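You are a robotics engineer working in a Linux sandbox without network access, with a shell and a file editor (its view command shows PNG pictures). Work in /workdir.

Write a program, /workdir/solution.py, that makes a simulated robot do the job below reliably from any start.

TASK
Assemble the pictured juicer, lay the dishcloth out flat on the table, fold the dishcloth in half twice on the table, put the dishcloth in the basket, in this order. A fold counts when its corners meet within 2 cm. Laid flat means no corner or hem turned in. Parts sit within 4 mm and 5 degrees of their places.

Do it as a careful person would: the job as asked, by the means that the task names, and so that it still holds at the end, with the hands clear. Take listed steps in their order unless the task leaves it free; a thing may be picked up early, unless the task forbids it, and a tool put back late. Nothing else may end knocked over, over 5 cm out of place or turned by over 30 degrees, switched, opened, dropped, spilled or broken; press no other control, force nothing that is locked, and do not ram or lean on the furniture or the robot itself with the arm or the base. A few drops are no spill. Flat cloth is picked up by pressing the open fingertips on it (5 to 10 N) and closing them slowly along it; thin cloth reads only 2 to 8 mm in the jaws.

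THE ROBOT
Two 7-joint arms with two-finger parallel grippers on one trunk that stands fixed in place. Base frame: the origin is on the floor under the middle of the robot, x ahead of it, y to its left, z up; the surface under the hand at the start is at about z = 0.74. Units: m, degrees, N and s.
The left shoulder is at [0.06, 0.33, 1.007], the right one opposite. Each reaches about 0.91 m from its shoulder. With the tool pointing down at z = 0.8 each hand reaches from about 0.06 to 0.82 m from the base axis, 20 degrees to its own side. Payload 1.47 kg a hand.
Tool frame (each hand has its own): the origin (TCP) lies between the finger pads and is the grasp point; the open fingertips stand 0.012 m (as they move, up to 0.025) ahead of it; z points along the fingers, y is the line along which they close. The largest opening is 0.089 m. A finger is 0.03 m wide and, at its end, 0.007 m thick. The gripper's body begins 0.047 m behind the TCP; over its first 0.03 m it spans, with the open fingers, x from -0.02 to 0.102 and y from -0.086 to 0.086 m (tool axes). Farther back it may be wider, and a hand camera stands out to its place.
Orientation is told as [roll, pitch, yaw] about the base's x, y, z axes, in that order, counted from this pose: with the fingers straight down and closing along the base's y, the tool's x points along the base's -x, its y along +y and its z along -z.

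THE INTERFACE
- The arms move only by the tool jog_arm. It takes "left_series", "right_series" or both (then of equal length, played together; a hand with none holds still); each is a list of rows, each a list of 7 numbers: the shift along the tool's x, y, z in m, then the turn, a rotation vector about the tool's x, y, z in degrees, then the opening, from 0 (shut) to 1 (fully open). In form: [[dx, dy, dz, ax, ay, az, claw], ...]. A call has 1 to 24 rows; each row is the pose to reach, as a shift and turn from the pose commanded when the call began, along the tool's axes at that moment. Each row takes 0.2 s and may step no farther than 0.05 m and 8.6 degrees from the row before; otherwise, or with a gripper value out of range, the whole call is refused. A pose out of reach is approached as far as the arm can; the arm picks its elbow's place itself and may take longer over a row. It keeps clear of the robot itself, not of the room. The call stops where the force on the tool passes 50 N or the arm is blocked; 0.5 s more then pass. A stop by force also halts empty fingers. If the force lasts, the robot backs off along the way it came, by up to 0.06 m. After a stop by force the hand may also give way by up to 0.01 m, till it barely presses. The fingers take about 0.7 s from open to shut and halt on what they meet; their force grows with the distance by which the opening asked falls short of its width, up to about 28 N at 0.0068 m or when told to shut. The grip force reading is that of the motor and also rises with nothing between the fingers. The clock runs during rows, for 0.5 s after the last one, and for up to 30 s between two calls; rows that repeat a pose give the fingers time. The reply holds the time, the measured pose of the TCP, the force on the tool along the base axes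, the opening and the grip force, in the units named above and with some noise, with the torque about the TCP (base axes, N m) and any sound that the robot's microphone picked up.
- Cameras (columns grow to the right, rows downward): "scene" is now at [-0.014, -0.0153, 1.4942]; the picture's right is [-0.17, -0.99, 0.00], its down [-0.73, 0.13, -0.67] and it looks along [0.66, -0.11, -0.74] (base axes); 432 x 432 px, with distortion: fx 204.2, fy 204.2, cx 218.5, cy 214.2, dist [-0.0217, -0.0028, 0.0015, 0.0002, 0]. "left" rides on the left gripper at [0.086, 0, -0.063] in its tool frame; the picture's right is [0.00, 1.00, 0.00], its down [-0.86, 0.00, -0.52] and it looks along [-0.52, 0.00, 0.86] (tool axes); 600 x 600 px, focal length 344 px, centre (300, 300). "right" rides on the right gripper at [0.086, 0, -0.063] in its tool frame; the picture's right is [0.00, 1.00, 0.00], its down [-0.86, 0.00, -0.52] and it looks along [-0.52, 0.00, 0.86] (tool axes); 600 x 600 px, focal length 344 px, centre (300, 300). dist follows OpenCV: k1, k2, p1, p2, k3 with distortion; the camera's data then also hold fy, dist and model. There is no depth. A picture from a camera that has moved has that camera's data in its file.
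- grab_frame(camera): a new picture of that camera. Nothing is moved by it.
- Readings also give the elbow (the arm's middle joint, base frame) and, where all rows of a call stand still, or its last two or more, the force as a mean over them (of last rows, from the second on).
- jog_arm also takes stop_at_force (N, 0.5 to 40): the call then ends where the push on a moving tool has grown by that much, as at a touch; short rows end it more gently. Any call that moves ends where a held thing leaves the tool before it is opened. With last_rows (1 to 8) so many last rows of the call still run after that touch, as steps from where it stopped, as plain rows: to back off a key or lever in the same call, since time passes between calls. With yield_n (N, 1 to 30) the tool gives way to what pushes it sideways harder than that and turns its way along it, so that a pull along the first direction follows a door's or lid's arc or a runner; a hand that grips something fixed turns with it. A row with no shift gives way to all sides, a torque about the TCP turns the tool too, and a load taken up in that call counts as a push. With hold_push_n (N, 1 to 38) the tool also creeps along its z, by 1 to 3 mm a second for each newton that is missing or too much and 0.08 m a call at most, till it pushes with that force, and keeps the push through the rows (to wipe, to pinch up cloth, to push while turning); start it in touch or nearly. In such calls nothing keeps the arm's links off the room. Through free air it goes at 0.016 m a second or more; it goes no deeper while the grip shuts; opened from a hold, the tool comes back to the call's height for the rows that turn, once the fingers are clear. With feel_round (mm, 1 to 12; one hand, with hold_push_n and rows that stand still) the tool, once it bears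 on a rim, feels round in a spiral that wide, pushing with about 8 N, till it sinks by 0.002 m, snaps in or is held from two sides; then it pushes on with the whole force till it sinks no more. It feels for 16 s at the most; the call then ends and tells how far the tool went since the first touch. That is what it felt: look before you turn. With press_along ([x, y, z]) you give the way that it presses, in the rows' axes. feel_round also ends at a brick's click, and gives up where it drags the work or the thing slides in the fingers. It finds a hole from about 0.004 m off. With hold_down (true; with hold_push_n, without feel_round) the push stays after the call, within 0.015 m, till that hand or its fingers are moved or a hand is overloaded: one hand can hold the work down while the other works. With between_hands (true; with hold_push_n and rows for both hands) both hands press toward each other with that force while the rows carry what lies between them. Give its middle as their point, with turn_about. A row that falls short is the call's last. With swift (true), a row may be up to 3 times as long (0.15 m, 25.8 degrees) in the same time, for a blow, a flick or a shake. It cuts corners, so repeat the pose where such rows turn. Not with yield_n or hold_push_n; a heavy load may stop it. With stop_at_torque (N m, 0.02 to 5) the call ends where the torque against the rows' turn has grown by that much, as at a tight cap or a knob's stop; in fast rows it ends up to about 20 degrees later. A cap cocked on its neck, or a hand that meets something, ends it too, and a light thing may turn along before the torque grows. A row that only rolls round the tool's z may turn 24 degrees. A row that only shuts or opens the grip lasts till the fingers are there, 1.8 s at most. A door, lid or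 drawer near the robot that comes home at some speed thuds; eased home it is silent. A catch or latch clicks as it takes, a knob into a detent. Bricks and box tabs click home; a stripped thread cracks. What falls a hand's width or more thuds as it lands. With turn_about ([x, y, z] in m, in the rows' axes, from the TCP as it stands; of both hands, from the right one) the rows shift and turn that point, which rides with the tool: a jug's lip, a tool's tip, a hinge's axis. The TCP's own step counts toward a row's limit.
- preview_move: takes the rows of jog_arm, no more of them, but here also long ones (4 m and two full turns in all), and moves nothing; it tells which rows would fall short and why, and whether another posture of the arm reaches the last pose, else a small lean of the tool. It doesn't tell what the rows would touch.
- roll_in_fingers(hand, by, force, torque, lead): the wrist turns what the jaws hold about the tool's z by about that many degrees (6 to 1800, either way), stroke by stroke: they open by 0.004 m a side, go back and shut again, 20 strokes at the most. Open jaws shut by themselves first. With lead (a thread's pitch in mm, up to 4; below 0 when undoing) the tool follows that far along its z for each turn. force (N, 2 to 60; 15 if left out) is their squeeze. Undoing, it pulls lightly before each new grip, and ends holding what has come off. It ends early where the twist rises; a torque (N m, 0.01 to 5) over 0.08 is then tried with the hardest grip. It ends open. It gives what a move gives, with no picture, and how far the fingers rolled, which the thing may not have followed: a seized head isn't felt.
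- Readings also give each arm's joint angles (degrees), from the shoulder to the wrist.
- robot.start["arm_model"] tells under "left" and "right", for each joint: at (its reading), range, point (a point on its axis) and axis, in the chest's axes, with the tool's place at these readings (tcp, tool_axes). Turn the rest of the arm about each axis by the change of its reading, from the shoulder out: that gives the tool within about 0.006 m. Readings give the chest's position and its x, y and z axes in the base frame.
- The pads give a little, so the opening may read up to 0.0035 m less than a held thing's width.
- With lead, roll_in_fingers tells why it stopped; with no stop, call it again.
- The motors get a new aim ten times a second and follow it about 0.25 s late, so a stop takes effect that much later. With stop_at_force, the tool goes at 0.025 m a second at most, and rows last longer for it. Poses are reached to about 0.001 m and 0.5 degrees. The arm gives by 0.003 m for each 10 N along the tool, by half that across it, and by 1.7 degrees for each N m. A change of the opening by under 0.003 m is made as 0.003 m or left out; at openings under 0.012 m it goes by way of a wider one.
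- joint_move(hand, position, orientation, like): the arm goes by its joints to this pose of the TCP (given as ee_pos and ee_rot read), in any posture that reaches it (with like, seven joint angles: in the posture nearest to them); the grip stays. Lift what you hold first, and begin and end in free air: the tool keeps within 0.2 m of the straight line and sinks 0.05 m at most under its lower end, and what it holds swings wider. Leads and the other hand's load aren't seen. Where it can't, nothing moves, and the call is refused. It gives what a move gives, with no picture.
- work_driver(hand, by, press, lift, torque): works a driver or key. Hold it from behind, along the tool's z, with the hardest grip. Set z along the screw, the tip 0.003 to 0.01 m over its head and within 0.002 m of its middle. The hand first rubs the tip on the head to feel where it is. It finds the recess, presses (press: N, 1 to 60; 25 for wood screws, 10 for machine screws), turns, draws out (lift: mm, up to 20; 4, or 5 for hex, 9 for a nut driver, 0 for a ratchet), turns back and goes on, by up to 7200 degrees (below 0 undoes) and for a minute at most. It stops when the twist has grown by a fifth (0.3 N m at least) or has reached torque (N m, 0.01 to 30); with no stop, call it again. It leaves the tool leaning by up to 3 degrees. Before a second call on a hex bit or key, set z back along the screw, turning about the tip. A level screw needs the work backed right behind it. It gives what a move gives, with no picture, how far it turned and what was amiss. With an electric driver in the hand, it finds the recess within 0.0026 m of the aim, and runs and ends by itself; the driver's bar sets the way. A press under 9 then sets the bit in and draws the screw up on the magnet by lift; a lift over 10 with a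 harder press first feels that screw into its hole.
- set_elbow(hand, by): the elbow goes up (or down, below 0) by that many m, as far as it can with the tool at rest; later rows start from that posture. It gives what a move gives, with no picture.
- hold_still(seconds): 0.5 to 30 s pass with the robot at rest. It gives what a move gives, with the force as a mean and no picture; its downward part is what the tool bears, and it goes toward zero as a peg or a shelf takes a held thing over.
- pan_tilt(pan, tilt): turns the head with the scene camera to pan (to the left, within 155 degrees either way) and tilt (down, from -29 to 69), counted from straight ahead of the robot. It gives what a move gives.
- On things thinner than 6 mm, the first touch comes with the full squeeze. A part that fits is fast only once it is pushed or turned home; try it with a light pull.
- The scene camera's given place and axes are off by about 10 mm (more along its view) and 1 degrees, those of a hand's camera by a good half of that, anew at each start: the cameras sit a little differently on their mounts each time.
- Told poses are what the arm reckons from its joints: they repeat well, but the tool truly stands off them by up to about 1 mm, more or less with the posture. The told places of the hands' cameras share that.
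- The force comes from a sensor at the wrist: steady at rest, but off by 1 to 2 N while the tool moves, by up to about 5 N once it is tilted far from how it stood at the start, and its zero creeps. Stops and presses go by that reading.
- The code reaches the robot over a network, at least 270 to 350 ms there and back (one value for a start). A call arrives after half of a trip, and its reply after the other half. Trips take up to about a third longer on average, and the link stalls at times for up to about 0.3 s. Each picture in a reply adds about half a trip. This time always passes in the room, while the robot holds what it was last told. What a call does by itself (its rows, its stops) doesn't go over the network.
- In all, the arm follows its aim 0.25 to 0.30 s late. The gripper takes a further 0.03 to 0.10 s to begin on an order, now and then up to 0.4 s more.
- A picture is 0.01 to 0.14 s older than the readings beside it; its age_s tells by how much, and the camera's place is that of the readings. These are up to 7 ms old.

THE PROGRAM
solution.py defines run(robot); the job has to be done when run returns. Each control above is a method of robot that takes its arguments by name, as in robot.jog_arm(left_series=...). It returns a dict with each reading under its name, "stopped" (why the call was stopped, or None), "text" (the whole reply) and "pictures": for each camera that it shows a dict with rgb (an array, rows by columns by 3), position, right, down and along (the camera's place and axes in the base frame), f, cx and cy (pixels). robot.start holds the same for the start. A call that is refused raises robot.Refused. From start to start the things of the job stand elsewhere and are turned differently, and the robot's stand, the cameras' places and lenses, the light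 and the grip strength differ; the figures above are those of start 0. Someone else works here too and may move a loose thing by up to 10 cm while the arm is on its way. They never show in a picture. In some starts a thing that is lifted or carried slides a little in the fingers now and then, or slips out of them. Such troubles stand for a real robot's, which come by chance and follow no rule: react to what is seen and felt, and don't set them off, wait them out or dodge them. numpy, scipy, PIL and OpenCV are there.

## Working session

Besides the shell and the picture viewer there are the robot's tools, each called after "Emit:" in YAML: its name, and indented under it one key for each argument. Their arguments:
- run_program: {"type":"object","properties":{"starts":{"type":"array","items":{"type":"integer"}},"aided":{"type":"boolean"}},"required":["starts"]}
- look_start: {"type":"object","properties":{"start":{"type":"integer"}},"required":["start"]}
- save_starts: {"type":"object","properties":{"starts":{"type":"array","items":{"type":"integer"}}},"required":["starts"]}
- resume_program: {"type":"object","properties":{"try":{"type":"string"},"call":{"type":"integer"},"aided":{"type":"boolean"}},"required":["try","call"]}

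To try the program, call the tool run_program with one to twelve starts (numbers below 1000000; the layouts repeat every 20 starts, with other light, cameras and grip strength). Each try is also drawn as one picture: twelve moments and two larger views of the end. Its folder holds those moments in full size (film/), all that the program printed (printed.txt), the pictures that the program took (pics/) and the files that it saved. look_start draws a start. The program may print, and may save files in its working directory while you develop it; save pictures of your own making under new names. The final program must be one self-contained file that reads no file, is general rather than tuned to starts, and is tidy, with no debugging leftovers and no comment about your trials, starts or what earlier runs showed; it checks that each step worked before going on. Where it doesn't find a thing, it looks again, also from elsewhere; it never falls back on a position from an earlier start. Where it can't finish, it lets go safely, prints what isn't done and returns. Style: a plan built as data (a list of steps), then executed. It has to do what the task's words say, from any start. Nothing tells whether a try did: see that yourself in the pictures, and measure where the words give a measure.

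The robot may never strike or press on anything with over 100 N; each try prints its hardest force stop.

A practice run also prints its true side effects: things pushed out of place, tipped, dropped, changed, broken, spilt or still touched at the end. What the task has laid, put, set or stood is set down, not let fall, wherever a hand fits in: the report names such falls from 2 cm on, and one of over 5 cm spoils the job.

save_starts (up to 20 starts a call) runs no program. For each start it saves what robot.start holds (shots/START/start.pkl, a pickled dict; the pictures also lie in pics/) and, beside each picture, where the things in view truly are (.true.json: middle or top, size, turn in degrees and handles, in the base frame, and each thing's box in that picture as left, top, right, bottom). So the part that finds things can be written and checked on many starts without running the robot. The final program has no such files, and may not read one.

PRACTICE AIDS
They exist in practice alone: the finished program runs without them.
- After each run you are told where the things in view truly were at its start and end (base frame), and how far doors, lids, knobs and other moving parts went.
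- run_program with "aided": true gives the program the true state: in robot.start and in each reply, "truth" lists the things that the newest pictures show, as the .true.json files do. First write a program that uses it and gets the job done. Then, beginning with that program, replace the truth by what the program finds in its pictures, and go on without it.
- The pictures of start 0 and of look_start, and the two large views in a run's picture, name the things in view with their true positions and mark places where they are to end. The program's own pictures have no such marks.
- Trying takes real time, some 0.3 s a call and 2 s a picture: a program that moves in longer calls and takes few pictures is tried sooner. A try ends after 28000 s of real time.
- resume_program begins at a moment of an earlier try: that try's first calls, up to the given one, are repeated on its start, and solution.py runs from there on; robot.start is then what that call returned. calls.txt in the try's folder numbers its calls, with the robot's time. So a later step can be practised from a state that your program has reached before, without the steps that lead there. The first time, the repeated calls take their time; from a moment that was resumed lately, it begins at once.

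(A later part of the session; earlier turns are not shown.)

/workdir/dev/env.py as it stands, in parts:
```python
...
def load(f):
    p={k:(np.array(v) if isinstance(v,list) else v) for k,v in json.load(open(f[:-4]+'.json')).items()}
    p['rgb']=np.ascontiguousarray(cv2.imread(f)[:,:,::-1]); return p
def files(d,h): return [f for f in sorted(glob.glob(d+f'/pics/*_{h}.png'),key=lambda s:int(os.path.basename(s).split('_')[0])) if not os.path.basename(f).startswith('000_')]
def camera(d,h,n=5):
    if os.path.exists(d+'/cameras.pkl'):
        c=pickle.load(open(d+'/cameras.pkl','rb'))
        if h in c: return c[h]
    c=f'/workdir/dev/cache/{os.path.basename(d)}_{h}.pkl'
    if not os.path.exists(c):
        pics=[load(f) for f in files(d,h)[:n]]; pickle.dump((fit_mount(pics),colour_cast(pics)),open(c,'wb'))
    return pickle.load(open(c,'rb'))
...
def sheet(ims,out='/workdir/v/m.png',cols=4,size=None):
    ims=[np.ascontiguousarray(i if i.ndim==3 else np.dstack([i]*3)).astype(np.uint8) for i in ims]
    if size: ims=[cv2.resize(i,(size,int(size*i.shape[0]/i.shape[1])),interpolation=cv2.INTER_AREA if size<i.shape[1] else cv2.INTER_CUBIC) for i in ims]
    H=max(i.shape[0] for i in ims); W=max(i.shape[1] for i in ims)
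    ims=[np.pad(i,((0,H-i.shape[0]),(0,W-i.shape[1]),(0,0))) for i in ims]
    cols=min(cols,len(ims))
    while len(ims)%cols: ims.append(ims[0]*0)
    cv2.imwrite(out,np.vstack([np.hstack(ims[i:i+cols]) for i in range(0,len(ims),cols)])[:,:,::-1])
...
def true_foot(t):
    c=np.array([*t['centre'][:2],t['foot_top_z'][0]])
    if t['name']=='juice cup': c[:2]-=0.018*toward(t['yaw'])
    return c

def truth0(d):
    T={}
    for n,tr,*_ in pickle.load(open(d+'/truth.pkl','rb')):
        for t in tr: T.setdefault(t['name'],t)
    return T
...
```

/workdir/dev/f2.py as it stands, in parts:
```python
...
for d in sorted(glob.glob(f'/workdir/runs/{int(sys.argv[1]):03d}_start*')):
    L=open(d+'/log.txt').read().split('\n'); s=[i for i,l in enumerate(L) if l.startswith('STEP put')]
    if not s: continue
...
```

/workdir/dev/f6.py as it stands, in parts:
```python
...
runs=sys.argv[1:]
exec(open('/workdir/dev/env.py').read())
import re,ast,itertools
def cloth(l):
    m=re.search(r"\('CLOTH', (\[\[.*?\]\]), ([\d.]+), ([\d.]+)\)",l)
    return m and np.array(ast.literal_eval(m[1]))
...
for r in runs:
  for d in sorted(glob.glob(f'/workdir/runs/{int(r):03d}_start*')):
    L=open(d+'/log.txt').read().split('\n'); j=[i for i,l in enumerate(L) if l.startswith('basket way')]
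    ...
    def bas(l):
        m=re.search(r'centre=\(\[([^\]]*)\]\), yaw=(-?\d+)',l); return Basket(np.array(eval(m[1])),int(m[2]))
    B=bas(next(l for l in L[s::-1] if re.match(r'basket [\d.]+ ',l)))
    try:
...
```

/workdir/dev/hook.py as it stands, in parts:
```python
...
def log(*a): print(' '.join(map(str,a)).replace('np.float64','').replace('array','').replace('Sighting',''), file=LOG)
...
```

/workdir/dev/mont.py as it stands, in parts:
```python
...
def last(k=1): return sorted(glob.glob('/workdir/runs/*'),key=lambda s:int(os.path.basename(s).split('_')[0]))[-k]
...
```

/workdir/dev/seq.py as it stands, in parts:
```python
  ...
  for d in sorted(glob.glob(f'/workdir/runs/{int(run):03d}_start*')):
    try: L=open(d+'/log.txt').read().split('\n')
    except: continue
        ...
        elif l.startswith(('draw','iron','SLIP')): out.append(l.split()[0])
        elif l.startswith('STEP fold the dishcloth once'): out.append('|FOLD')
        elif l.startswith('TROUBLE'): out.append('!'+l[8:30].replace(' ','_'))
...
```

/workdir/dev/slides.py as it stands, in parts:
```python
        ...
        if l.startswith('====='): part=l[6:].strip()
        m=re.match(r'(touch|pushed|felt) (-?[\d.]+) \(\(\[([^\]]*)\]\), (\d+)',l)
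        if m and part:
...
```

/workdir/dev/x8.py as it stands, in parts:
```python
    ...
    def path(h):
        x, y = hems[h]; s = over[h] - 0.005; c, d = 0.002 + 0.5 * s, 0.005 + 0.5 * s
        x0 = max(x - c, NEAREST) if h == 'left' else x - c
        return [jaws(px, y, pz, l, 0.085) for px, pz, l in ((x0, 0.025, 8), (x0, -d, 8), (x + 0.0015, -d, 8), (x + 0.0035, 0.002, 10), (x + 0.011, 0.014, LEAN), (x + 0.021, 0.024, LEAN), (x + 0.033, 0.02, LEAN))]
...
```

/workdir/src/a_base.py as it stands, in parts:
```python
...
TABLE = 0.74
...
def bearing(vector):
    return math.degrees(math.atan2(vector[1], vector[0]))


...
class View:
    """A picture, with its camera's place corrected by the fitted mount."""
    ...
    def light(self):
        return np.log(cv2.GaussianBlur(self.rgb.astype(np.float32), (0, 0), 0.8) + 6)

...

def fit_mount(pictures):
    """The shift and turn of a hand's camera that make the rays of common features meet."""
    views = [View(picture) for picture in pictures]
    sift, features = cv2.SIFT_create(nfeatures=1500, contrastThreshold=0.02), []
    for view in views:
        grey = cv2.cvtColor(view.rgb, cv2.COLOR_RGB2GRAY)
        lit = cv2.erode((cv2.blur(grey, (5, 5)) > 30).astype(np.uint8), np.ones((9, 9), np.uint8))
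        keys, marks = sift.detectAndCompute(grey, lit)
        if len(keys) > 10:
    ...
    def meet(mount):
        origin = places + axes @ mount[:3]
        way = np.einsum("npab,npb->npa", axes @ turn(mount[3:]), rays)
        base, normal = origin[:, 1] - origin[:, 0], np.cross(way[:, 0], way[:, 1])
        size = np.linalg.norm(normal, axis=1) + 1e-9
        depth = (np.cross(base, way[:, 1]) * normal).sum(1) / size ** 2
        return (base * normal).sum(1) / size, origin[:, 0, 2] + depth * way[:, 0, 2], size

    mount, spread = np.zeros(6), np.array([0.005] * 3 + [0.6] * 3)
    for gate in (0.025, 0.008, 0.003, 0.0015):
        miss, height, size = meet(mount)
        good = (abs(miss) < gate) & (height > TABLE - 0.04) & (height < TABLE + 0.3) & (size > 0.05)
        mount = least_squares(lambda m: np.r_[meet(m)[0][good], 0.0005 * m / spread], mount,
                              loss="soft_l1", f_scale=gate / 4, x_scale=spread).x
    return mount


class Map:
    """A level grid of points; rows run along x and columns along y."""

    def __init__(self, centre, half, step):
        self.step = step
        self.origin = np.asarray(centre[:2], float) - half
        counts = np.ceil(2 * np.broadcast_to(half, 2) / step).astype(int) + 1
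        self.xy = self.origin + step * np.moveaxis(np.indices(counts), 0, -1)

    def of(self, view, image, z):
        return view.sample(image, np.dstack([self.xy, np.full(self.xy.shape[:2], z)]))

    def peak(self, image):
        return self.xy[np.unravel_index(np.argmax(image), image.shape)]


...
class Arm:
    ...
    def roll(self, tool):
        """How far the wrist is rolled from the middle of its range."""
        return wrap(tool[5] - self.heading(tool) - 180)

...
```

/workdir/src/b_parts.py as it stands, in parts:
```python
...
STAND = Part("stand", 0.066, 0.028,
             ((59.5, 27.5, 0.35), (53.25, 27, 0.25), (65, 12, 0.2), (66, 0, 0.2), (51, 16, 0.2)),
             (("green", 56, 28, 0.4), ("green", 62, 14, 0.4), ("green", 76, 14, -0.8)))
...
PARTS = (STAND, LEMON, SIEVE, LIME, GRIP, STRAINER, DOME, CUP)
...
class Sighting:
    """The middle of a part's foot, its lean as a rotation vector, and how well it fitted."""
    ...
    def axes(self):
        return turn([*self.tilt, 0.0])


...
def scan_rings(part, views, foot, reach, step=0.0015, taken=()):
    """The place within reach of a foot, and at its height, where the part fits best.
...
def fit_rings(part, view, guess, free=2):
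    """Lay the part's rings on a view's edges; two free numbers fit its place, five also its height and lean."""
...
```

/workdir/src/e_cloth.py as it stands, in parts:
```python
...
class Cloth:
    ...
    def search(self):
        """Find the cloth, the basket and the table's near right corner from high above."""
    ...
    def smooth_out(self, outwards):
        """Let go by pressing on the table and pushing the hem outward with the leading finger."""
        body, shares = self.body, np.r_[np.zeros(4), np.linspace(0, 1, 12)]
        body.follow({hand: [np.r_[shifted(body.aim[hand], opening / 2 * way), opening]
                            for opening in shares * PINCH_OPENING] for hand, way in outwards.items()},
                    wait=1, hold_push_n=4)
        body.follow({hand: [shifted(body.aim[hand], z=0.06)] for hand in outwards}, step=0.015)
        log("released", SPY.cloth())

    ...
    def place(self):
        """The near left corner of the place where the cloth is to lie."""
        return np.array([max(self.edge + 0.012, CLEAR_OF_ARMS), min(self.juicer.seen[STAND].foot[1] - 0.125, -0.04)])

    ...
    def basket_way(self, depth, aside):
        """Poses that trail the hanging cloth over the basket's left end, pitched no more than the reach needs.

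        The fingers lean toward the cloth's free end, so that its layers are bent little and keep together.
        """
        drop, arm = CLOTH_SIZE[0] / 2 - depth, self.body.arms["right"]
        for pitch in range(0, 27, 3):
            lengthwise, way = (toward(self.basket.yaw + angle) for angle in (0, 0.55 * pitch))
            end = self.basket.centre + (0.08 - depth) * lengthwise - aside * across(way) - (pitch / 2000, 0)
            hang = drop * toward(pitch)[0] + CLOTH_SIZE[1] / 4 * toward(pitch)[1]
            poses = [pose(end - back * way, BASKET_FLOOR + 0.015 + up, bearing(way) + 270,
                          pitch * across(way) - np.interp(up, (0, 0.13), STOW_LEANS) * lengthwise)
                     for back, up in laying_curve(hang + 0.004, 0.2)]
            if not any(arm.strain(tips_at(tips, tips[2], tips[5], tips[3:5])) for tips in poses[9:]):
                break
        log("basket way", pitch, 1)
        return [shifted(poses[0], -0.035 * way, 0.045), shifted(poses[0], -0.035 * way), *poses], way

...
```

```bash
cd /workdir; cat > dev/f7.py <<'EOF'
"""f7.py RUNS: every stow: corner offsets (toward crease, toward hems) ordered bottom layer first; rim distance when hanging"""
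import sys,re,glob,ast,itertools,numpy as np
def cloth(l):
    m=re.search(r"\('CLOTH', (\[\[.*?\]\]), ([\d.]+), ([\d.]+)\)",l)
    return m and np.array(ast.literal_eval(m[1]))
I=lambda v:re.sub(r' +',' ',str(np.round(1000*np.array(v)).astype(int))).replace('[ ','[')
D=lambda c:round(1000*max(np.linalg.norm(a-b) for a,b in itertools.combinations(c,2)))
for r in sys.argv[1:]:
  for d in sorted(glob.glob(f'/workdir/runs/{int(r):03d}_start*'),key=lambda s:int(s.split('start')[1])):
    L=open(d+'/log.txt').read().split('\n')
    for s in [i for i,l in enumerate(L) if l.startswith('basket way')]:
        back=lambda key:next(l for l in L[s::-1] if re.match(key,l)); fwd=lambda key:next((l for l in L[s:] if re.match(key,l)),None)
        if not fwd('stowed'): continue
        c=cloth(back('slid')); sc=cloth(back('scooped')); o=np.argsort(c[:,2]); e=cloth(fwd('released'))
        yaw=np.radians(float(re.search(r'yaw=(-?\d+)',back(r'basket [\d.]+ '))[1]))
        f=lambda c,u,v:''.join(I([(p-np.median(c,0))[:2]@u,(p-np.median(c,0))[:2]@v]) for p in c[o])+f' D{D(c)}'
        U=np.array([-1,0]),np.array([0,1]); fr=fwd('frame'); nums=np.array(re.findall(r'-?[\d.]+',fr),float)
        print(d.split('start')[1],'F2 D%d z%s'%(D(c),I(c[o,2]-.74)),'| sc D%d'%D(sc),'|',back('aside').split()[1][:5],'| IN',f(e,np.array([np.cos(yaw),np.sin(yaw)]),-np.array([np.sin(yaw),-np.cos(yaw)])),'z'+I(e[o,2]-.745),'ex',I([nums[:4].min(),nums[:4].max(),nums[4:].max()]))
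EOF
python3 dev/f7.py 62; python3 dev/f7.py 60
```

```text
160 F2 D13 z[1 3 5 10] | sc D9 | 0.022 | IN [4 0][1 0][-5 2][-1 0] D10 z[1 2 4 9] ex [-4 0 6]
164 F2 D11 z[1 2 5 6] | sc D8 | 0.022 | IN [4 0][1 3][-4 0][-1 -2] D8 z[1 3 5 5] ex [-3 2 4]
164 F2 D20 z[1 3 4 5] | sc D19 | 0.022 | IN [1 0][-2 0][-1 0][10 17] D21 z[1 3 4 4] ex [-3 2 6]
166 F2 D9 z[5 6 7 10] | sc D14 | 0.022 | IN [5 -7][-1 -2][-3 3][1 2] D13 z[5 5 5 10] ex [-5 5 7]
166 F2 D17 z[1 1 14 14] | sc D24 | 0.022 | IN [-4 1][1 -2][-2 4][13 -6] D20 z[1 1 16 8] ex [-3 1 6]
167 F2 D7 z[1 2 4 5] | sc D5 | 0.022 | IN [5 0][0 -1][-2 4][0 1] D8 z[1 2 3 4] ex [-2 2 6]
169 F2 D11 z[1 3 3 5] | sc D6 | 0.012 | IN [4 1][1 3][-2 -1][-1 -1] D8 z[1 3 5 7] ex [-3 2 4]
169 F2 D15 z[1 6 10 13] | sc D12 | 0.022 | IN [6 -3][0 0][-3 2][0 0] D12 z[1 5 8 9] ex [-2 2 6]
170 F2 D13 z[1 3 4 5] | sc D7 | 0.022 | IN [5 -1][0 0][-3 0][0 0] D8 z[1 2 4 5] ex [-2 2 4]
170 F2 D43 z[1 3 4 34] | sc D38 | 0.022 | IN [7 1][-1 0][-4 2][1 -1] D13 z[1 2 3 12] ex [-2 4 5]
172 F2 D6 z[1 3 4 5] | sc D5 | 0.012 | IN [4 -1][0 2][-2 1][0 -2] D6 z[1 2 3 4] ex [-3 1 4]
175 F2 D11 z[1 5 9 11] | sc D8 | 0.022 | IN [4 0][0 0][-3 3][0 0] D11 z[1 4 7 12] ex [-4 2 5]
175 F2 D67 z[3 6 9 16] | sc D67 | 0.022 | IN [15 20][1 -1][-3 -3][-1 1] D28 z[4 3 5 18] ex [-2 0 3]
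176 F2 D14 z[1 7 9 11] | sc D14 | 0.022 | IN [7 -5][1 -2][-7 3][-1 2] D19 z[1 9 9 11] ex [-3 6 11]
177 F2 D13 z[2 2 5 5] | sc D14 | 0.022 | IN [-3 5][3 2][1 -1][0 -6] D11 z[1 1 2 3] ex [-3 5 6]
177 F2 D18 z[1 1 2 6] | sc D15 | 0.022 | IN [-3 -2][-1 1][1 -1][5 7] D13 z[3 1 2 6] ex [-6 1 3]
179 F2 D9 z[1 4 5 6] | sc D7 | 0.022 | IN [3 2][-1 0][-2 0][2 -1] D7 z[1 4 5 6] ex [-3 3 6]
140 F2 D13 z[7 9 18 18] | sc D11 | 0.022 | IN [2 0][-4 -1][-3 4][1 -2] D14 z[5 8 17 18] ex [-2 2 6]
143 F2 D11 z[1 1 3 7] | sc D9 | 0.022 | IN [5 -2][1 -2][-6 3][-1 2] D12 z[1 2 4 7] ex [-2 2 7]
145 F2 D7 z[1 3 4 6] | sc D8 | 0.022 | IN [4 1][-1 -2][-3 1][1 0] D8 z[1 2 4 8] ex [-3 2 4]
146 F2 D13 z[1 2 7 12] | sc D9 | 0.022 | IN [2 2][-1 1][-4 -2][1 -5] D8 z[1 3 4 3] ex [-2 3 6]
147 F2 D10 z[1 3 5 5] | sc D4 | 0.022 | IN [22 32][0 0][-1 0][0 -2] D41 z[1 7 10 10] ex [-2 1 6]
150 F2 D11 z[1 4 4 10] | sc D16 | 0.022 | IN [5 -6][-8 4][-2 -1][2 1] D16 z[3 5 6 9] ex [-3 4 8]
152 F2 D10 z[1 3 4 6] | sc D5 | 0.022 | IN [5 1][1 0][-2 0][0 -4] D8 z[1 3 4 5] ex [-2 3 4]
154 F2 D6 z[1 2 3 6] | sc D9 | 0.022 | IN [7 -1][-1 1][-2 -1][1 2] D9 z[1 1 2 6] ex [-10 6 9]
155 F2 D15 z[1 4 14 16] | sc D16 | 0.022 | IN [-1 5][-3 2][0 -3][3 -8] D19 z[1 3 12 15] ex [-2 8 7]
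157 F2 D19 z[1 2 2 17] | sc D25 | 0.022 | IN [2 -1][-4 1][-3 6][22 -16] D35 z[1 2 1 11] ex [-1 14 19]
158 F2 D7 z[1 2 4 6] | sc D6 | 0.022 | IN [5 0][-1 0][-1 0][2 -3] D7 z[1 2 4 5] ex [-4 2 5]
```

```bash
cd /workdir; cat > dev/f8.py <<'EOF'
"""f8.py RUN: per pass: corner heights when flat, and spreads after each stage"""
import sys,re,glob,ast,itertools,numpy as np
def cloth(l):
    m=re.search(r"\('CLOTH', (\[\[.*?\]\]), ([\d.]+), ([\d.]+)\)",l)
    return m and np.array(ast.literal_eval(m[1]))
I=lambda v:re.sub(r' +',' ',str(np.round(1000*np.array(v)).astype(int))).replace('[ ','[')
D=lambda c:round(1000*max(np.linalg.norm(a-b) for a,b in itertools.combinations(c,2)))
def pairs(c):
    p=min(([0,1,2,3],[0,3,1,2]),key=lambda p:np.linalg.norm(c[p[0]]-c[p[1]])); return I([np.linalg.norm(c[p[0]]-c[p[1]]),np.linalg.norm(c[p[2]]-c[p[3]])])
for r in sys.argv[1:]:
  for d in sorted(glob.glob(f'/workdir/runs/{int(r):03d}_start*'),key=lambda s:int(s.split('start')[1])):
    L=open(d+'/log.txt').read().split('\n')
    for s in [i for i,l in enumerate(L) if l.startswith('STEP fold the dishcloth once')]:
        c=cloth(next(l for l in L[s::-1] if l.startswith('look'))); sides=np.linalg.norm(c-np.roll(c,1,0),axis=1)
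        out=[d.split('start')[1],'flat z'+I(c[:,2]-.74),'sides'+I(sides-np.where(sides>.33,.397,.295))]; stage=0
        for l in L[s+1:]:
            if l.startswith('STEP lay') or l.startswith('STEP put') or l.startswith('STEP fold the dishcloth once'): break
            if l.startswith('STEP fold the dishcloth again'): stage=1
            if l.startswith(('released','slid','scooped')):
                c=cloth(l); out.append(l[:2]+(pairs(c) if not(stage and l[0]=='r') else f'D{D(c)}')+('z'+I(c[:,2]-.74) if l[0]=='r' else ''))
        print(*out)
EOF
python3 dev/f8.py 62 60
```

```text
160 flat z[12 5 3 2] sides[-8 -6 1 -7] re[3 8]z[9 6 1 6] sl[2 18] sl[3 11] sl[2 12] sc[2 10] reD13z[3 5 10 1]
160 flat z[1 11 1 1] sides[-2 -7 -3 -5] re[6 3]z[6 1 4 6] sl[5 2] sl[6 2] sl[5 3] sc[22 3] reD39z[32 1 3 3] reD39z[32 1 3 3]
164 flat z[3 6 2 11] sides[-4 -5 2 -3] re[5 11]z[6 9 1 1] sl[5 15] sl[6 10] sl[5 10] sc[5 9] reD12z[2 5 7 1]
164 flat z[1 18 3 14] sides[-7 -5 -3 -10] re[16 5]z[2 1 3 16] sl[19 5] sl[17 5] sl[26 4] sc[15 4] reD19z[4 1 3 5]
166 flat z[1 1 1 3] sides[1 -5 0 -6] re[7 5]z[7 1 3 9] sl[9 6] sl[8 3] sl[7 5] sc[8 6] reD9z[4 10 6 5]
166 flat z[1 10 2 1] sides[1 -23 -2 -2] re[4 21]z[2 11 1 1] sl[4 22] sl[4 23] sl[5 23] sc[4 23] reD16z[14 1 1 14]
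167 flat z[1 7 1 3] sides[1 -3 -2 -3] re[6 6]z[6 9 7 4] sl[5 10] sl[5 6] sl[5 7] sc[4 6] reD7z[3 4 5 1]
169 flat z[4 3 1 5] sides[2 -5 2 0] re[6 8]z[7 5 1 1] sl[6 6] sl[6 6] sl[6 15] sc[6 15] reD11z[3 3 5 1]
169 flat z[6 3 1 1] sides[0 -6 -1 -9] re[9 6]z[12 5 1 3] sl[10 5] sl[10 5] sl[10 5] sc[10 10] reD15z[6 10 13 1]
170 flat z[1 3 1 10] sides[2 -5 0 -5] re[4 9]z[3 6 1 1] sl[5 9] sl[4 9] sl[4 9] sc[3 3] reD13z[3 4 5 1]
170 flat z[1 1 1 5] sides[1 -8 -2 -5] re[8 7]z[1 1 2 5] sl[17 5] sl[8 5] sl[17 5] sc[25 5] reD43z[34 1 3 4]
172 flat z[5 6 1 9] sides[1 -7 1 -3] re[1 7]z[2 8 3 1] sl[2 10] sl[3 7] sl[2 6] sc[2 4] reD7z[3 4 5 1]
175 flat z[6 4 6 7] sides[-2 -6 1 -2] re[5 7]z[6 6 1 1] sl[7 15] sl[7 4] sl[6 7] sc[6 9] reD11z[5 9 11 1]
175 flat z[6 1 1 13] sides[-2 -7 -1 -3] re[15 9]z[8 6 8 20] sl[14 8] sl[14 8] sl[18 8] sc[14 7] reD66z[12 6 9 3]
176 flat z[7 1 1 12] sides[-6 -7 1 -10] re[15 4]z[1 1 3 14] sl[16 3] sl[16 2] sl[16 3] sc[17 8] reD14z[1 11 9 7]
177 flat z[1 8 1 15] sides[-2 -8 0 -4] re[14 12]z[1 8 2 3] sl[13 15] sl[14 12] sl[13 18] sc[12 12] reD13z[2 5 5 2]
177 flat z[2 10 7 8] sides[1 -3 -3 -6] re[12 15]z[4 12 3 1] sl[13 16] sl[13 15] sl[12 16] sc[14 17] reD19z[1 2 1 7]
179 flat z[4 1 1 6] sides[-2 -9 2 -3] re[8 9]z[6 1 1 1] sl[8 7] sl[8 8] sl[8 8] sc[7 6] reD9z[4 5 6 1]
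140 flat z[12 1 1 1] sides[-7 -8 1 -2] re[5 12]z[12 3 1 8] sl[6 10] sl[6 10] sl[5 10] sc[6 8] reD12z[10 17 17 7]
143 flat z[1 1 1 1] sides[-2 -5 1 -6] re[8 4]z[5 1 3 6] sl[8 4] sl[7 2] sl[6 4] sc[6 5] reD11z[1 7 3 1]
145 flat z[1 5 1 3] sides[-1 -4 0 -3] re[5 9]z[2 7 1 1] sl[4 16] sl[4 9] sl[4 10] sc[4 9] reD7z[3 4 6 1]
146 flat z[1 19 1 2] sides[-3 -12 -4 -4] re[4 21]z[3 21 2 1] sl[4 19] sl[3 19] sl[4 22] sc[3 28] reD13z[2 7 12 1]
147 flat z[6 2 1 13] sides[-2 -12 -1 -13] re[5 7]z[6 6 5 1] sl[6 7] sl[6 6] sl[6 7] sc[6 5] reD10z[3 5 5 1]
150 flat z[1 1 6 15] sides[-7 -2 0 -9] re[15 8]z[1 1 8 13] sl[19 9] sl[20 8] sl[20 9] sc[20 9] reD11z[1 10 4 4]
152 flat z[1 7 1 6] sides[-1 -3 2 -1] re[4 7]z[3 8 2 1] sl[3 10] sl[4 6] sl[4 4] sc[3 2] reD11z[3 4 6 1]
154 flat z[7 1 1 2] sides[2 -4 1 -4] re[6 4]z[1 1 3 4] sl[5 3] sl[5 3] sl[6 2] sc[5 5] reD6z[1 6 3 2]
155 flat z[1 1 4 12] sides[-1 -7 0 -5] re[4 6]z[2 1 1 1] sl[5 8] sl[5 9] sl[5 7] sc[5 6] reD15z[3 14 16 1]
157 flat z[1 10 2 1] sides[1 -3 -1 -8] re[9 10]z[1 1 11 3] sl[9 15] sl[7 12] sl[8 14] sc[8 15] reD17z[1 16 2 2]
158 flat z[2 3 1 8] sides[1 -6 0 0] re[5 7]z[6 4 1 1] sl[5 6] sl[7 6] sl[5 6] sc[4 6] reD7z[2 4 6 1]
```

```bash
cd /workdir; cat > dev/f9.py <<'EOF'
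"""f9.py RUNS: effect of ironing; curls that passed as flat, by place"""
import sys,re,glob,ast,itertools,numpy as np
def cloth(l):
    m=re.search(r"\('CLOTH', (\[\[.*?\]\]), ([\d.]+), ([\d.]+)\)",l)
    return m and np.array(ast.literal_eval(m[1]))
I=lambda v:re.sub(r' +',' ',str(np.round(1000*np.array(v)).astype(int))).replace('[ ','[')
N=['NL','NR','FR','FL']; irons=[]; passed={n:[] for n in N}
def order(c): return [int(np.argmax(c[:,:2]@v)) for v in ((-1,1),(-1,-1),(1,-1),(1,1))]
for r in sys.argv[1:]:
  for d in sorted(glob.glob(f'/workdir/runs/{int(r):03d}_start*')):
    L=open(d+'/log.txt').read().split('\n')
    for s,l in enumerate(L):
        if l.startswith('iron'):
            p=np.array(re.search(r'\[([^\]]*)\]',l)[1].split(),float); cut=float(l.split()[-1])
            a=cloth(next(m for m in L[s::-1] if m.startswith('look'))); b=cloth(next(m for m in L[s:] if m.startswith('look')))
            k=int(np.argmin(np.linalg.norm(a[:,:2]-p,axis=1))); did=any(m.startswith('released') for m in itertools.takewhile(lambda m:not m.startswith(('iron','look')),L[s+1:]))
            irons.append(f"{N[order(a).index(k)]}{k} c{cut*1000:.0f} z{(a[k,2]-.74)*1000:.0f}>{(b[k,2]-.74)*1000:.0f}"+('' if did else 'X'))
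        if l.startswith('STEP fold the dishcloth once'):
            c=cloth(next(m for m in L[s::-1] if m.startswith('look'))); fr=next(m for m in L[s::-1] if m.startswith('frame')); cuts=np.array(re.findall(r'\[([^\]]*)\]',fr)[1].split(),float)
            for n,k,cut in zip(N,order(c),cuts):
                if c[k,2]>.7475: passed[n].append(f"{(c[k,2]-.74)*1000:.0f}/{cut*1000:.0f}")
print(' | '.join(irons))
for n in N: print(n,' '.join(passed[n]))
EOF
python3 dev/f9.py 56 59 60 62
```

```text
FL3 c9 z1>1 | NL1 c15 z25>25X | FR3 c8 z11>9 | NR3 c9 z7>5 | FL1 c8 z1>1 | FL3 c16 z1>1 | NL3 c7 z14>11 | NR1 c12 z1>1 | FL3 c10 z7>7 | NL0 c8 z9>9X | FL3 c24 z1>1 | FL0 c7 z1>1 | FL3 c7 z1>2 | FL3 c16 z1>1 | FL3 c10 z18>12 | FR1 c12 z11>10 | FL1 c13 z13>11 | NR3 c12 z17>14 | FL1 c18 z25>18 | NL3 c17 z2>2X | NL3 c12 z5>5X | FL3 c13 z8>3 | NL3 c10 z21>21X | NR3 c19 z-13>-15 | NL1 c12 z1>1X | FL1 c8 z6>1 | FL3 c15 z1>1
NL 13/3 11/1 13/1 12/1 15/3 12/2 10/4 12/5 10/1
NR 19/0 14/1 13/2 8/2
FR 10/2 8/0
FL 9/3 11/2 9/6 11/7 12/5 13/3 12/2 8/1 11/3 11/3 18/5 10/3 9/3 15/5
```

```bash
cd /workdir; cat > dev/cal2.py <<'EOF'
import sys
args=sys.argv[1:]
exec(open('/workdir/dev/env.py').read())
import inspect
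src=open('/workdir/src/a_base.py').read(); s=src[src.index('def fit_mount'):src.index('class Map')]
s=s.replace('    return mount\n','    miss,height,size=meet(mount); J=res.jac; cov=np.linalg.inv(J.T@J)*np.mean(miss[good]**2)\n    return mount,len(pairs),good.sum(),np.std(miss[good]),np.sqrt(np.diag(cov)),np.histogram(height[good]-TABLE,[-.04,-.003,.002,.007,.03,.1,.3])[0]\n').replace('mount = least_squares(','res = least_squares(').replace('x_scale=spread).x','x_scale=spread); mount=res.x')
exec(s)
for a in args:
    r,st=a.split('_'); d=f'/workdir/runs/{int(r):03d}_start{st}'
    pics=[load(f) for f in files(d,'left')[:5]]
    m,n,g,sd,se,h=fit_mount(pics); k=[1000]*3+[1]*3
    print(a,(m*k).round(2),n,g,'sd %.2f'%(sd*1000),(se*k).round(2),h,'mean',int(pics[0]['rgb'].mean()),'f',pics[0]['f'])
sheet([p['rgb'] for p in [load(f) for f in files('/workdir/runs/062_start161','left')[:5]]],cols=5,size=300)
EOF
python3 dev/cal2.py 62_161 62_160 62_164 62_166 62_172 62_176 60_145 60_150 60_155
```

```text
62_161 [ 2.87 -1.84 14.44  0.33 -0.18 -0.57] 744 250 sd 0.70 [0.33 0.38 0.52 0.04 0.04 0.05] [14  8 48 82 88 10] mean 81 f 343.8
62_160 [  2.54  -9.31 -14.43  -0.02  -0.    -0.08] 1056 430 sd 0.53 [0.25 0.24 0.25 0.03 0.03 0.03] [ 13  22  30  67 147 151] mean 87 f 343.8
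62_164 [-3.42 -3.76  7.15  0.    0.45 -0.08] 1258 647 sd 0.49 [0.19 0.14 0.18 0.02 0.02 0.02] [ 13  20  39 111 399  65] mean 78 f 343.8
62_166 [-5.55 -2.32 -9.05  0.25  0.41  0.28] 909 294 sd 0.62 [0.3  0.28 0.41 0.03 0.03 0.03] [ 15  20  21  81 152   5] mean 97 f 343.8
62_172 [ 0.15  3.69 -3.81  0.63 -0.23  0.34] 756 220 sd 0.61 [0.33 0.4  0.44 0.05 0.04 0.04] [  9  16  18  58 112   6] mean 96 f 343.8
62_176 [ 0.48  0.09  2.03  0.51 -0.16  0.48] 675 245 sd 0.66 [0.3  0.38 0.49 0.04 0.03 0.04] [19 24 40 83 65 14] mean 73 f 343.8
60_145 [-1.21  4.25  8.07 -0.13  0.77  0.01] 1640 897 sd 0.50 [0.16 0.13 0.14 0.02 0.02 0.02] [ 20  31  47  96 391 312] mean 90 f 343.8
60_150 [ 0.78 -4.87  1.52  0.57 -0.17 -0.47] 1168 623 sd 0.56 [0.21 0.17 0.22 0.02 0.03 0.02] [ 12  15  26  67 244 259] mean 99 f 343.8
60_155 [-3.45 -3.33 -9.69 -0.12 -0.06 -0.04] 1178 551 sd 0.60 [0.21 0.24 0.26 0.03 0.02 0.02] [ 15  39  56 124 281  36] mean 82 f 343.8
```

View /workdir/v/m.png

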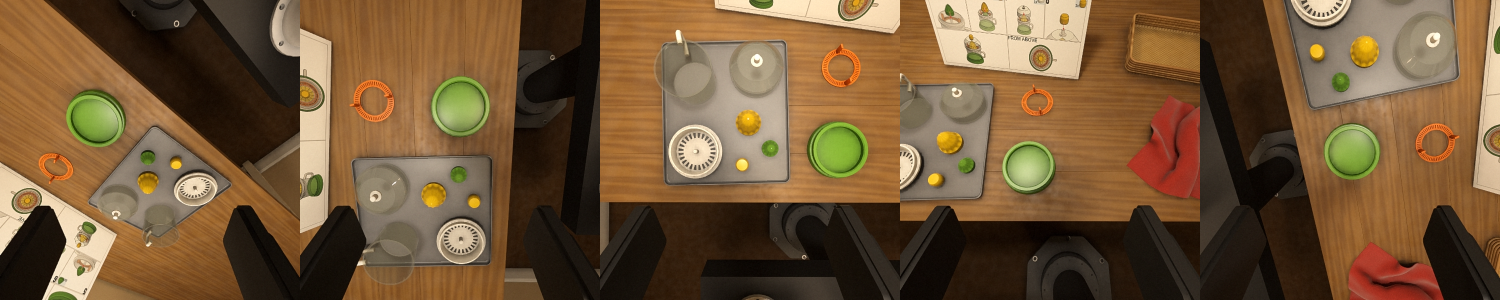

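```bash
cd /workdir; cat > dev/cal3.py <<'EOF'
import sys
args=sys.argv[1:]
exec(open('/workdir/dev/env.py').read())
import re
def closeups(d):
    L=open(d+'/log.txt').read().split('\n'); F=files(d,'left'); k=-1; out=[]; T=truth0(d)
    for i,l in enumerate(L):
        if 'pic left' in l:
            k+=1
            if k in (5,6,7): out.append((k,STAND,true_foot(T['juicer stand'])))
        m=re.match(r'(locate|take) ',l)
        if l.startswith('====='): part=next(p for p in PARTS if p.name==l[6:])
        if m:
            p=next((p for p in PARTS if l.startswith('locate '+p.name)),part)
            out.append((k,p,np.array(eval('['+re.findall(r'\[([^\]]*)\]',l)[-1]+']'))))
        if len(out)>=16: break
    return [(load(F[k]),p,t) for k,p,t in out]
if __name__=='__main__':
  for a in args:
    r,st=a.split('_'); d=f'/workdir/runs/{int(r):03d}_start{st}'; mount,cast=camera(d,'left'); C=closeups(d); k=np.array([1000]*3+[1]*3)
    print(a,(mount*k).round(2))
    for pic,p,t in C:
        v=View(pic,mount,cast); s=fit_rings(p,v,Sighting(t))
        best=max(((fit_rings(p,View(pic,mount+[0,0,dz,0,0,0],cast),s).score,dz) for dz in np.arange(-.016,.0161,.004)))
        print(' ',p.name.ljust(10),'along',v.axes[:,2].round(2),'right',round(bearing(v.axes[:,0])),'err',((s.foot-t)[:2]*1000).round(1),'cam',((s.foot-t)@v.axes*1000).round(1)[:2],round(s.score,2),'best dz',round(best[1]*1000),round(best[0],2))
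EOF
python3 dev/cal3.py 62_161 62_164
```

```text
62_161 [ 1.67 -2.13 14.44  0.33 -0.18 -0.57]
  stand      along [ 0.  0. -1.] right -14 err [-1.6 -1. ] cam [-1.3  1.3] 0.54 best dz 4 0.8
  stand      along [-0.   -0.01 -1.  ] right 146 err [-1.6 -1.5] cam [ 0.5 -2.1] 0.53 best dz 4 0.75
  stand      along [ 0.  0. -1.] right -114 err [-2.2 -1.2] cam [2.  1.5] 0.58 best dz 4 0.77
  stand      along [ 0. -0. -1.] right -114 err [-2.2 -1.4] cam [2.2 1.5] 0.6 best dz 4 0.76
  cup        along [-0.  0. -1.] right -75 err [-3.1 -2.2] cam [1.3 3.6] 0.7 best dz 0 0.7
  cup        along [ 0.18 -0.49 -0.86] right 13 err [-2.4 -2.8] cam [-2.9  2. ] 0.51 best dz 4 0.61
  strainer   along [ 0.    0.01 -1.  ] right -70 err [-2.3 -1.7] cam [0.8 2.7] 0.62 best dz 4 0.68
  strainer   along [-0.5  -0.13 -0.86] right -75 err [-5.   1.6] cam [-2.9  3.8] 0.53 best dz 4 0.69
  cup        along [ 0.01  0.   -1.  ] right -114 err [-2.6 -0.7] cam [1.7 2.1] 0.86 best dz 4 0.87
  strainer   along [ 0. -0. -1.] right -70 err [-2.1 -2. ] cam [1.2 2.7] 0.6 best dz 4 0.68
  strainer   along [-0.49 -0.13 -0.86] right -75 err [-2.4  0.7] cam [-1.3  1.8] 0.5 best dz 4 0.69
  sieve      along [ 0.02 -0.   -1.  ] right -105 err [-2.8 -2.1] cam [2.8 2.1] 0.72 best dz 4 0.79
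  sieve      along [ 0.48  0.17 -0.86] right 110 err [-1. -4.] cam [-3.4 -2. ] 0.65 best dz 4 0.81
  lime cone  along [ 0.    0.01 -1.  ] right -94 err [-1.4  2.1] cam [-2.   1.5] 0.8 best dz 0 0.8
  lime cone  along [-0.26 -0.44 -0.86] right -30 err [-4.5 -3. ] cam [-2.5  4.1] 0.62 best dz 4 0.66
  sieve      along [ 0.  0. -1.] right -114 err [-0.9  1.2] cam [-0.7  1.2] 0.69 best dz 4 0.7
62_164 [-3.57 -3.52  7.15  0.    0.45 -0.08]
  stand      along [ 0.01 -0.   -1.  ] right -20 err [-0.4 -0.1] cam [-0.4  0.3] 0.84 best dz 0 0.84
  stand      along [-0.01  0.   -1.  ] right 140 err [-0.5 -0. ] cam [ 0.4 -0.3] 0.8 best dz 0 0.8
  stand      along [-0.01 -0.01 -1.  ] right -120 err [-0.3 -0. ] cam [0.2 0.3] 0.81 best dz 0 0.81
  stand      along [-0.01 -0.01 -1.  ] right -120 err [-0.4  0. ] cam [0.2 0.3] 0.82 best dz 0 0.82
  cup        along [ 0.   -0.01 -1.  ] right -72 err [-0.7  0.2] cam [-0.4  0.6] 0.83 best dz 0 0.83
  cup        along [ 0.16 -0.49 -0.85] right 10 err [-0.1 -0.2] cam [-0.1  0.2] 0.72 best dz 0 0.72
  strainer   along [ 0. -0. -1.] right -18 err [-0.2  0.2] cam [-0.2 -0.1] 0.73 best dz 0 0.73
  strainer   along [-0.45 -0.26 -0.86] right -60 err [-0.1  0.3] cam [-0.3 -0. ] 0.74 best dz 0 0.74
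  sieve      along [-0.   -0.01 -1.  ] right -108 err [-1.1 -0.4] cam [0.7 1. ] 0.81 best dz 0 0.81
  sieve      along [-0.51  0.11 -0.85] right -103 err [-1.2 -0.1] cam [0.3 1. ] 0.83 best dz 0 0.83
  lime cone  along [ 0.01 -0.01 -1.  ] right -49 err [-0.2 -0.2] cam [-0.   0.2] 0.8 best dz -4 0.81
  lime cone  along [-0.52 -0.01 -0.86] right -90 err [-1.7  0.1] cam [-0.1  1.5] 0.73 best dz 0 0.73
  lemon cone along [ 0.01 -0.   -1.  ] right -40 err [-0.4 -0.3] cam [-0.1  0.5] 0.86 best dz -4 0.88
  lemon cone along [ 0.37 -0.36 -0.85] right 46 err [-0.5  0.6] cam [ 0.1 -0.6] 0.67 best dz -4 0.67
  dome       along [-0.   -0.01 -1.  ] right -89 err [-0. -0.] cam [0. 0.] 0.72 best dz 0 0.72
  dome       along [-0.52 -0.01 -0.86] right -90 err [-0.5  0.1] cam [-0.1  0.4] 0.65 best dz 0 0.65
```

```bash
cd /workdir; cat > dev/cal4.py <<'EOF'
import sys
sel=sys.argv[1:]
exec(open('/workdir/dev/cal3.py').read().split("if __name__")[0])
src=open('/workdir/src/a_base.py').read(); s=src[src.index('def fit_mount'):src.index('class Map')]
exec(s.replace('def fit_mount','def fit_mount2').replace('(0.025, 0.008, 0.003, 0.0015)','(0.04, 0.02, 0.01, 0.006, 0.004, 0.003, 0.002, 0.0015)'))
k=np.array([1000]*3+[1]*3)
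def trued(mount,cast,C):
    terms,feet=[],[]
    for pic,p,t in C[:3]:
        v=View(pic,mount,cast); seen=fit_rings(STAND,v,scan_rings(STAND,[v],np.r_[t[:2],TABLE],0.008),3)
        terms.append(np.c_[np.eye(3)[:,:2],-v.axes]); feet.append(seen.foot-np.r_[t[:2],TABLE])
    terms,feet=np.vstack([*terms,np.diag([0,0,.2,.2,.2])]),np.r_[np.ravel(feet),np.zeros(5)]
    a=np.linalg.lstsq(terms,feet)[0]
    return mount+np.r_[a[2:],0,0,0],abs(terms@a-feet).max()
def quality(mount,cast,C):
    S=[(fit_rings(p,View(pic,mount,cast),Sighting(t)),t) for pic,p,t in C[3:]]
    e=np.array([(s.foot-t)[:2] for s,t in S]); e-=np.median(e,0); n=np.linalg.norm(e,axis=1)*1000
    return '%.2f rms %.2f max %.1f'%(np.mean([s.score for s,t in S]),np.sqrt(np.mean(n**2)),n.max())
for a in sel:
    r,st=a.split('_'); d=f'/workdir/runs/{int(r):03d}_start{st}'; mount,cast=camera(d,'left'); C=closeups(d)
    m2=fit_mount2([load(f) for f in files(d,'left')[:5]]); m3,res=trued(m2,cast,C)
    print(a,'z %.1f'%(mount[2]*1000),quality(mount,cast,C),'| z %.1f'%(m2[2]*1000),quality(m2,cast,C),'|',((m3-m2)*k)[:3].round(1),'res %.1f'%(res*1000),quality(m3,cast,C),flush=True)
EOF
(python3 dev/cal4.py 62_161 62_160 62_164 62_166 62_167 62_169 62_170 > /tmp/a.txt &  python3 dev/cal4.py 62_172 62_175 62_176 62_177 62_179 60_155 60_150 > /tmp/b.txt; wait); cat /tmp/a.txt /tmp/b.txt
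```

```text
62_161 z 14.4 0.65 rms 2.25 max 4.2 | z 14.5 0.64 rms 2.95 max 6.1 | [-0.2 -1.1  3. ] res 0.6 0.75 rms 1.77 max 3.9
62_160 z -14.4 0.77 rms 0.78 max 2.0 | z -14.4 0.77 rms 0.74 max 1.7 | [ 0.1  0.3 -0.3] res 0.3 0.78 rms 0.79 max 2.0
62_164 z 7.2 0.76 rms 0.58 max 1.3 | z 7.2 0.76 rms 0.64 max 1.3 | [-0.1  0.3  0.4] res 0.3 0.76 rms 0.63 max 1.4
62_166 z -9.0 0.68 rms 0.73 max 1.3 | z -8.9 0.68 rms 0.87 max 2.0 | [-0.3 -0.5  3. ] res 0.6 0.73 rms 0.73 max 1.3
62_167 z -4.0 0.75 rms 0.45 max 1.1 | z -4.0 0.75 rms 0.51 max 1.2 | [ 0.2 -0.2  1.7] res 0.3 0.75 rms 0.56 max 1.1
62_169 z -10.0 0.75 rms 0.69 max 1.0 | z -10.0 0.75 rms 0.67 max 0.9 | [-0.4 -0.1  0.1] res 0.6 0.75 rms 0.69 max 1.0
62_170 z -7.6 0.76 rms 0.49 max 0.8 | z -7.6 0.76 rms 0.50 max 0.9 | [-0.4 -0.1  0.5] res 0.4 0.76 rms 0.53 max 0.9
62_172 z -3.8 0.75 rms 0.69 max 1.6 | z -3.9 0.75 rms 1.03 max 2.1 | [-0.1 -0.7  1.4] res 0.3 0.75 rms 0.88 max 2.0
62_175 z -8.7 0.72 rms 0.65 max 1.2 | z -8.6 0.72 rms 0.66 max 1.4 | [-0.   0.2  1.1] res 0.2 0.72 rms 0.69 max 1.3
62_176 z 2.0 0.76 rms 0.72 max 1.8 | z 2.0 0.76 rms 0.72 max 1.6 | [-0.3 -0.2  0.8] res 0.2 0.76 rms 0.80 max 2.0
62_177 z -9.8 0.74 rms 0.55 max 1.2 | z -9.7 0.74 rms 0.97 max 1.7 | [-0.7 -0.2  0.7] res 0.4 0.74 rms 0.60 max 1.3
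62_179 z 8.7 0.75 rms 0.53 max 1.1 | z 8.7 0.75 rms 0.52 max 1.1 | [-0.2  0.1  0.1] res 0.2 0.75 rms 0.55 max 1.2
60_155 z -9.7 0.74 rms 0.73 max 1.3 | z -9.7 0.74 rms 0.77 max 1.3 | [ 0.4 -0.1  2.8] res 0.6 0.77 rms 0.62 max 1.1
60_150 z 1.5 0.74 rms 0.51 max 0.7 | z 1.5 0.74 rms 0.56 max 0.8 | [-0.1 -0.   1.3] res 0.4 0.77 rms 0.52 max 0.8
```

```bash
cd /workdir; python3 - <<'EOF'
import re,numpy as np
L=open('/workdir/runs/062_start161/log.txt').read().split('\n')
n=0
for l in L:
    m=re.match(r'  #(\d+) ([\d.]+) \w+ .*?l (\[.*?\]) (\[.*?\])',l)
    if m: last=m
    if l.startswith(('locate','sits','   around','   tilt')):
        v=[np.array(eval('['+x+']')) for x in re.findall(r'\[([^\]]*)\]',l)]
        n+=1
        if n<22: print(last[1],l[:16],((v[0]-v[-1])*1000).round(1),last[3],last[4])
EOF
awk '/===== sieve/{p=1} /===== lime/{p=0} p' runs/062_start161/log.txt | cut -c1-190 | tail -22
```

```text
21 locate stand (fo [-3. -1.  0.] [0.4188, 0.1667, 0.8599] [0.0, 31.1, 155.5]
23 locate cup (foot [-3.3 -2.1  0. ] [0.5689, 0.468, 0.9101] [0.1, 30.8, -164.9]
39 sits (foot=([0.4 [-2.7 -0.7  0. ] [0.4179, 0.1664, 0.923] [0.1, 31.0, 155.5]
41 locate strainer  [-2. -2.  0.] [0.4109, 0.4581, 0.8618] [0.0, 31.1, -160.2]
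45 locate cup (foot [-2.2 -0.2  0. ] [0.4162, 0.1669, 0.9224] [-0.1, 31.2, 155.3]
47 locate strainer  [-1.8 -1.1  0. ] [0.4121, 0.4548, 0.8613] [0.3, 31.0, -160.6]
63    tilt (foot=([ [-3.   0.   2.2] [0.4163, 0.1669, 0.9366] [0.2, 31.9, 158.1]
63 sits (foot=([0.4 [-3.2  0.   0. ] [0.4163, 0.1669, 0.9366] [0.2, 31.9, 158.1]
65 locate sieve (fo [-3.5 -2.   0. ] [0.6082, 0.1584, 0.8596] [0.2, 31.8, 164.7]
82    tilt (foot=([ [-1.5  1.7  3.3] [0.4152, 0.1656, 0.9404] [-0.1, 30.9, 155.2]
82 sits (foot=([0.4 [-1.2  0.9  0. ] [0.4152, 0.1656, 0.9404] [-0.1, 30.9, 155.2]
82    around (foot= [-2.7  1.9  0. ] [0.4152, 0.1656, 0.9404] [-0.1, 30.9, 155.2]
84 locate lime cone [-1.  2.  0.] [0.418, 0.306, 0.8703] [-0.4, 31.1, 175.9]
88 locate sieve (fo [-0.7  1.4  0. ] [0.4156, 0.1688, 0.9407] [-0.1, 30.8, 155.6]
90 locate lime cone [-2.   1.6  0. ] [0.419, 0.3069, 0.87] [-0.3, 31.0, 176.1]
94 locate sieve (fo [-1.9  1.7  0. ] [0.4157, 0.1688, 0.9409] [-0.2, 30.8, 155.4]
96 locate lime cone [-0.6  1.5  0. ] [0.4181, 0.3069, 0.8697] [-0.3, 31.0, 176.3]
100 locate sieve (fo [-1.8  0.2  0. ] [0.4159, 0.1686, 0.9403] [-0.2, 30.8, 155.5]
102 locate lime cone [-1.9  1.5  0. ] [0.4194, 0.3071, 0.8701] [-0.1, 31.0, 176.3]
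106 locate sieve (fo [-0.4  1.4  0. ] [0.4156, 0.1679, 0.941] [-0.2, 30.8, 155.4]
108 locate lime cone [-0.7  2.9  0. ] [0.4186, 0.3069, 0.8705] [-0.4, 30.8, 176.0]
take (foot=([0.6482, 0.1329, 0.74  ]), score=0.7247215759737439, tilt=(0.0, 0.0)) (foot=([0.65 , 0.131, 0.74 ]), score=0.6526300223481316, tilt=(0.0, 0.0)) (([0.651, 0.135, 0.74 ]), 0, 15.0)
  #70 161.3 jog_a 3  l [0.6772, 0.14, 0.7995] [0.0, -0.1, 14.2] F[0.2, -0.2, 0.2] w0.0255   
  #71 163.4 jog_a 1 {'stop_at_force': 6} l [0.6768, 0.1403, 0.7724] [0.0, -0.1, 14.2] F[0.3, -0.6, 0.6] w0.0255   
  #72 166.3 jog_a 6  l [0.6771, 0.1404, 0.7719] [0.0, -0.1, 14.2] F[-0.07, -0.22, 0.16] w0.004   
held (foot=([0.6482, 0.1329, 0.74  ]), score=0.7247215759737439, tilt=(0.0, 0.0)) (([0.651, 0.135, 0.74 ]), 0, 14.0)
  #73 167.8 jog_a 3  l [0.6768, 0.1393, 0.7927] [0.0, -0.1, 14.2] F[0.0, -0.5, 0.0] w0.004   
  #74 171.7 jog_a 15  l [0.4516, 0.1789, 0.8985] [0.1, -0.1, 91.1] F[0.2, -0.4, 0.1] w0.004   
  #75 173.0 jog_a 2  l [0.4515, 0.179, 0.899] [0.0, -0.1, 91.1] F[0.08, -0.18, 0.02] w0.004   
  #76 176.8 jog_a 18 {'stop_at_force': 4} l [0.4514, 0.1786, 0.8627] [0.1, -0.1, 91.1] F[1.0, -0.3, 0.8] w0.004 STOP stopped in row 14 (left hand): force  
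touch 7.8 (([0.453, 0.151, 0.831]), 0, 91.0) (([0.455, 0.15 , 0.819]), 0, 177.0)
  #77 179.8 jog_a 4 {'hold_push_n': 9, 'feel_round': 5} l [0.4522, 0.1777, 0.8548] [0.2, -0.4, 91.5] F[-0.46, 0.11, 6.12] w0.004 STOP stopped in row 4 (left hand): it sank and bears again, o
  #78 180.9 jog_a 1  l [0.4523, 0.1779, 0.8576] [0.1, -0.4, 91.5] F[0.2, -0.2, -0.3] w0.004   
  #79 182.4 jog_a 4 {'stop_at_force': 4} l [0.4526, 0.1777, 0.8545] [0.1, -0.4, 91.5] F[0.2, -0.2, 0.3] w0.004 STOP stopped in row 3 (left hand): force  
felt -0.4 (([0.454, 0.15 , 0.823]), 0, 92.0) (([0.455, 0.15 , 0.819]), 0, 178.0)
  #80 184.3 jog_a 4  l [0.4526, 0.1777, 0.8545] [0.1, -0.4, 91.5] F[0.04, -0.17, 0.2] w0.0115   
  #81 185.5 jog_a 1  l [0.4526, 0.1774, 0.8947] [0.0, -0.4, 91.5] F[-0.3, 0.0, 0.0] w0.0115   
  #82 189.3 jog_a 15  l [0.4152, 0.1656, 0.9404] [-0.1, 30.9, 155.2] F[0.1, -0.7, 0.1] w0.0887   
  #83 pic left
   tilt (foot=([0.4535, 0.1517, 0.8223]), score=0.7053592597044253, tilt=(0.39578538387850654, 0.8236591096459017)) (([0.455, 0.15 , 0.819]), 0, 178.0)
sits (foot=([0.4528, 0.1519, 0.823 ]), score=0.6797301141057449, tilt=(0.0, 0.0)) (([0.454, 0.151, 0.823]), 0, 92.0)
   around (foot=([0.4523, 0.1519, 0.819 ]), score=0.5407306613910479, tilt=(0.0, 0.0)) (([0.455, 0.15 , 0.819]), 0, 178.0)
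STEP fit the lime cone
```

```bash
cd /workdir; cat > /tmp/c.py <<'EOF'
exec(open('/workdir/dev/env.py').read())
d='/workdir/runs/062_start161'; F=files(d,'left'); cam=camera(d,'left')
ref=None; ims=[]
for f in F[5:36]:
    p=load(f); g=cv2.cvtColor(p['rgb'],cv2.COLOR_RGB2GRAY).astype(np.float32)
    v=View(p,*cam)
    if abs(bearing(v.axes[:,0])+114)<4 and v.axes[2,2]<-.99:
        grid=Map((0.5,0.2),0.2,0.0005); im=grid.of(v,v.light[...,0].copy(),TABLE); m=grid.of(v,v.unhidden,TABLE)>.9
        m&=(np.linalg.norm(grid.xy-(.456,.15),axis=2)>.13)&(grid.xy[...,0]>.36)&(grid.xy[...,1]<.25)
        hp=(im-cv2.GaussianBlur(im,(0,0),6))*cv2.erode(m.astype(np.uint8),np.ones((25,25)))
        if ref is None: ref=hp
        s,_=cv2.phaseCorrelate(ref,hp)
        dark=(g<25); tips=[np.argwhere(dark[330:,a:b]).min(0)[0]+330 for a,b in((60,200),(400,540))]
        print(os.path.basename(f),p.get('age_s'),v.place.round(4),'shift y,x mm',(np.array(s)*.5).round(1),tips); ims.append(p['rgb'])
sheet(ims[:8],cols=4,size=340)
EOF
python3 /tmp/c.py
```

```text
026_left.png 0.072 [0.4566 0.1468 0.9439] shift y,x mm [ 0. -0.] [np.int64(386), np.int64(412)]
028_left.png 0.096 [0.4573 0.1472 0.9441] shift y,x mm [-0.2 -0.1] [np.int64(353), np.int64(412)]
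052_left.png 0.092 [0.4565 0.1466 1.0074] shift y,x mm [ 0.7 -1.4] [np.int64(372), np.int64(371)]
059_left.png 0.092 [0.4539 0.1473 1.0073] shift y,x mm [ 0.5 -1.4] [np.int64(367), np.int64(370)]
082_left.png 0.082 [0.4542 0.1497 1.022 ] shift y,x mm [ 0.4 -1.9] [np.int64(412), np.int64(375)]
105_left.png 0.098 [0.4537 0.1453 1.0249] shift y,x mm [-0.5 -0.1] [np.int64(412), np.int64(353)]
112_left.png 0.081 [0.4543 0.1488 1.0251] shift y,x mm [0.9 3. ] [np.int64(412), np.int64(354)]
119_left.png 0.088 [0.4543 0.149  1.0253] shift y,x mm [-19.7 -27.3] [np.int64(359), np.int64(354)]
126_left.png 0.078 [0.4545 0.1486 1.0247] shift y,x mm [-4.6 -7.2] [np.int64(412), np.int64(355)]
133_left.png 0.084 [0.4544 0.1483 1.0253] shift y,x mm [-17.7 -26.5] [np.int64(359), np.int64(353)]
139_left.png 0.078 [0.4541 0.1492 1.0248] shift y,x mm [0.1 2.4] [np.int64(412), np.int64(356)]
```

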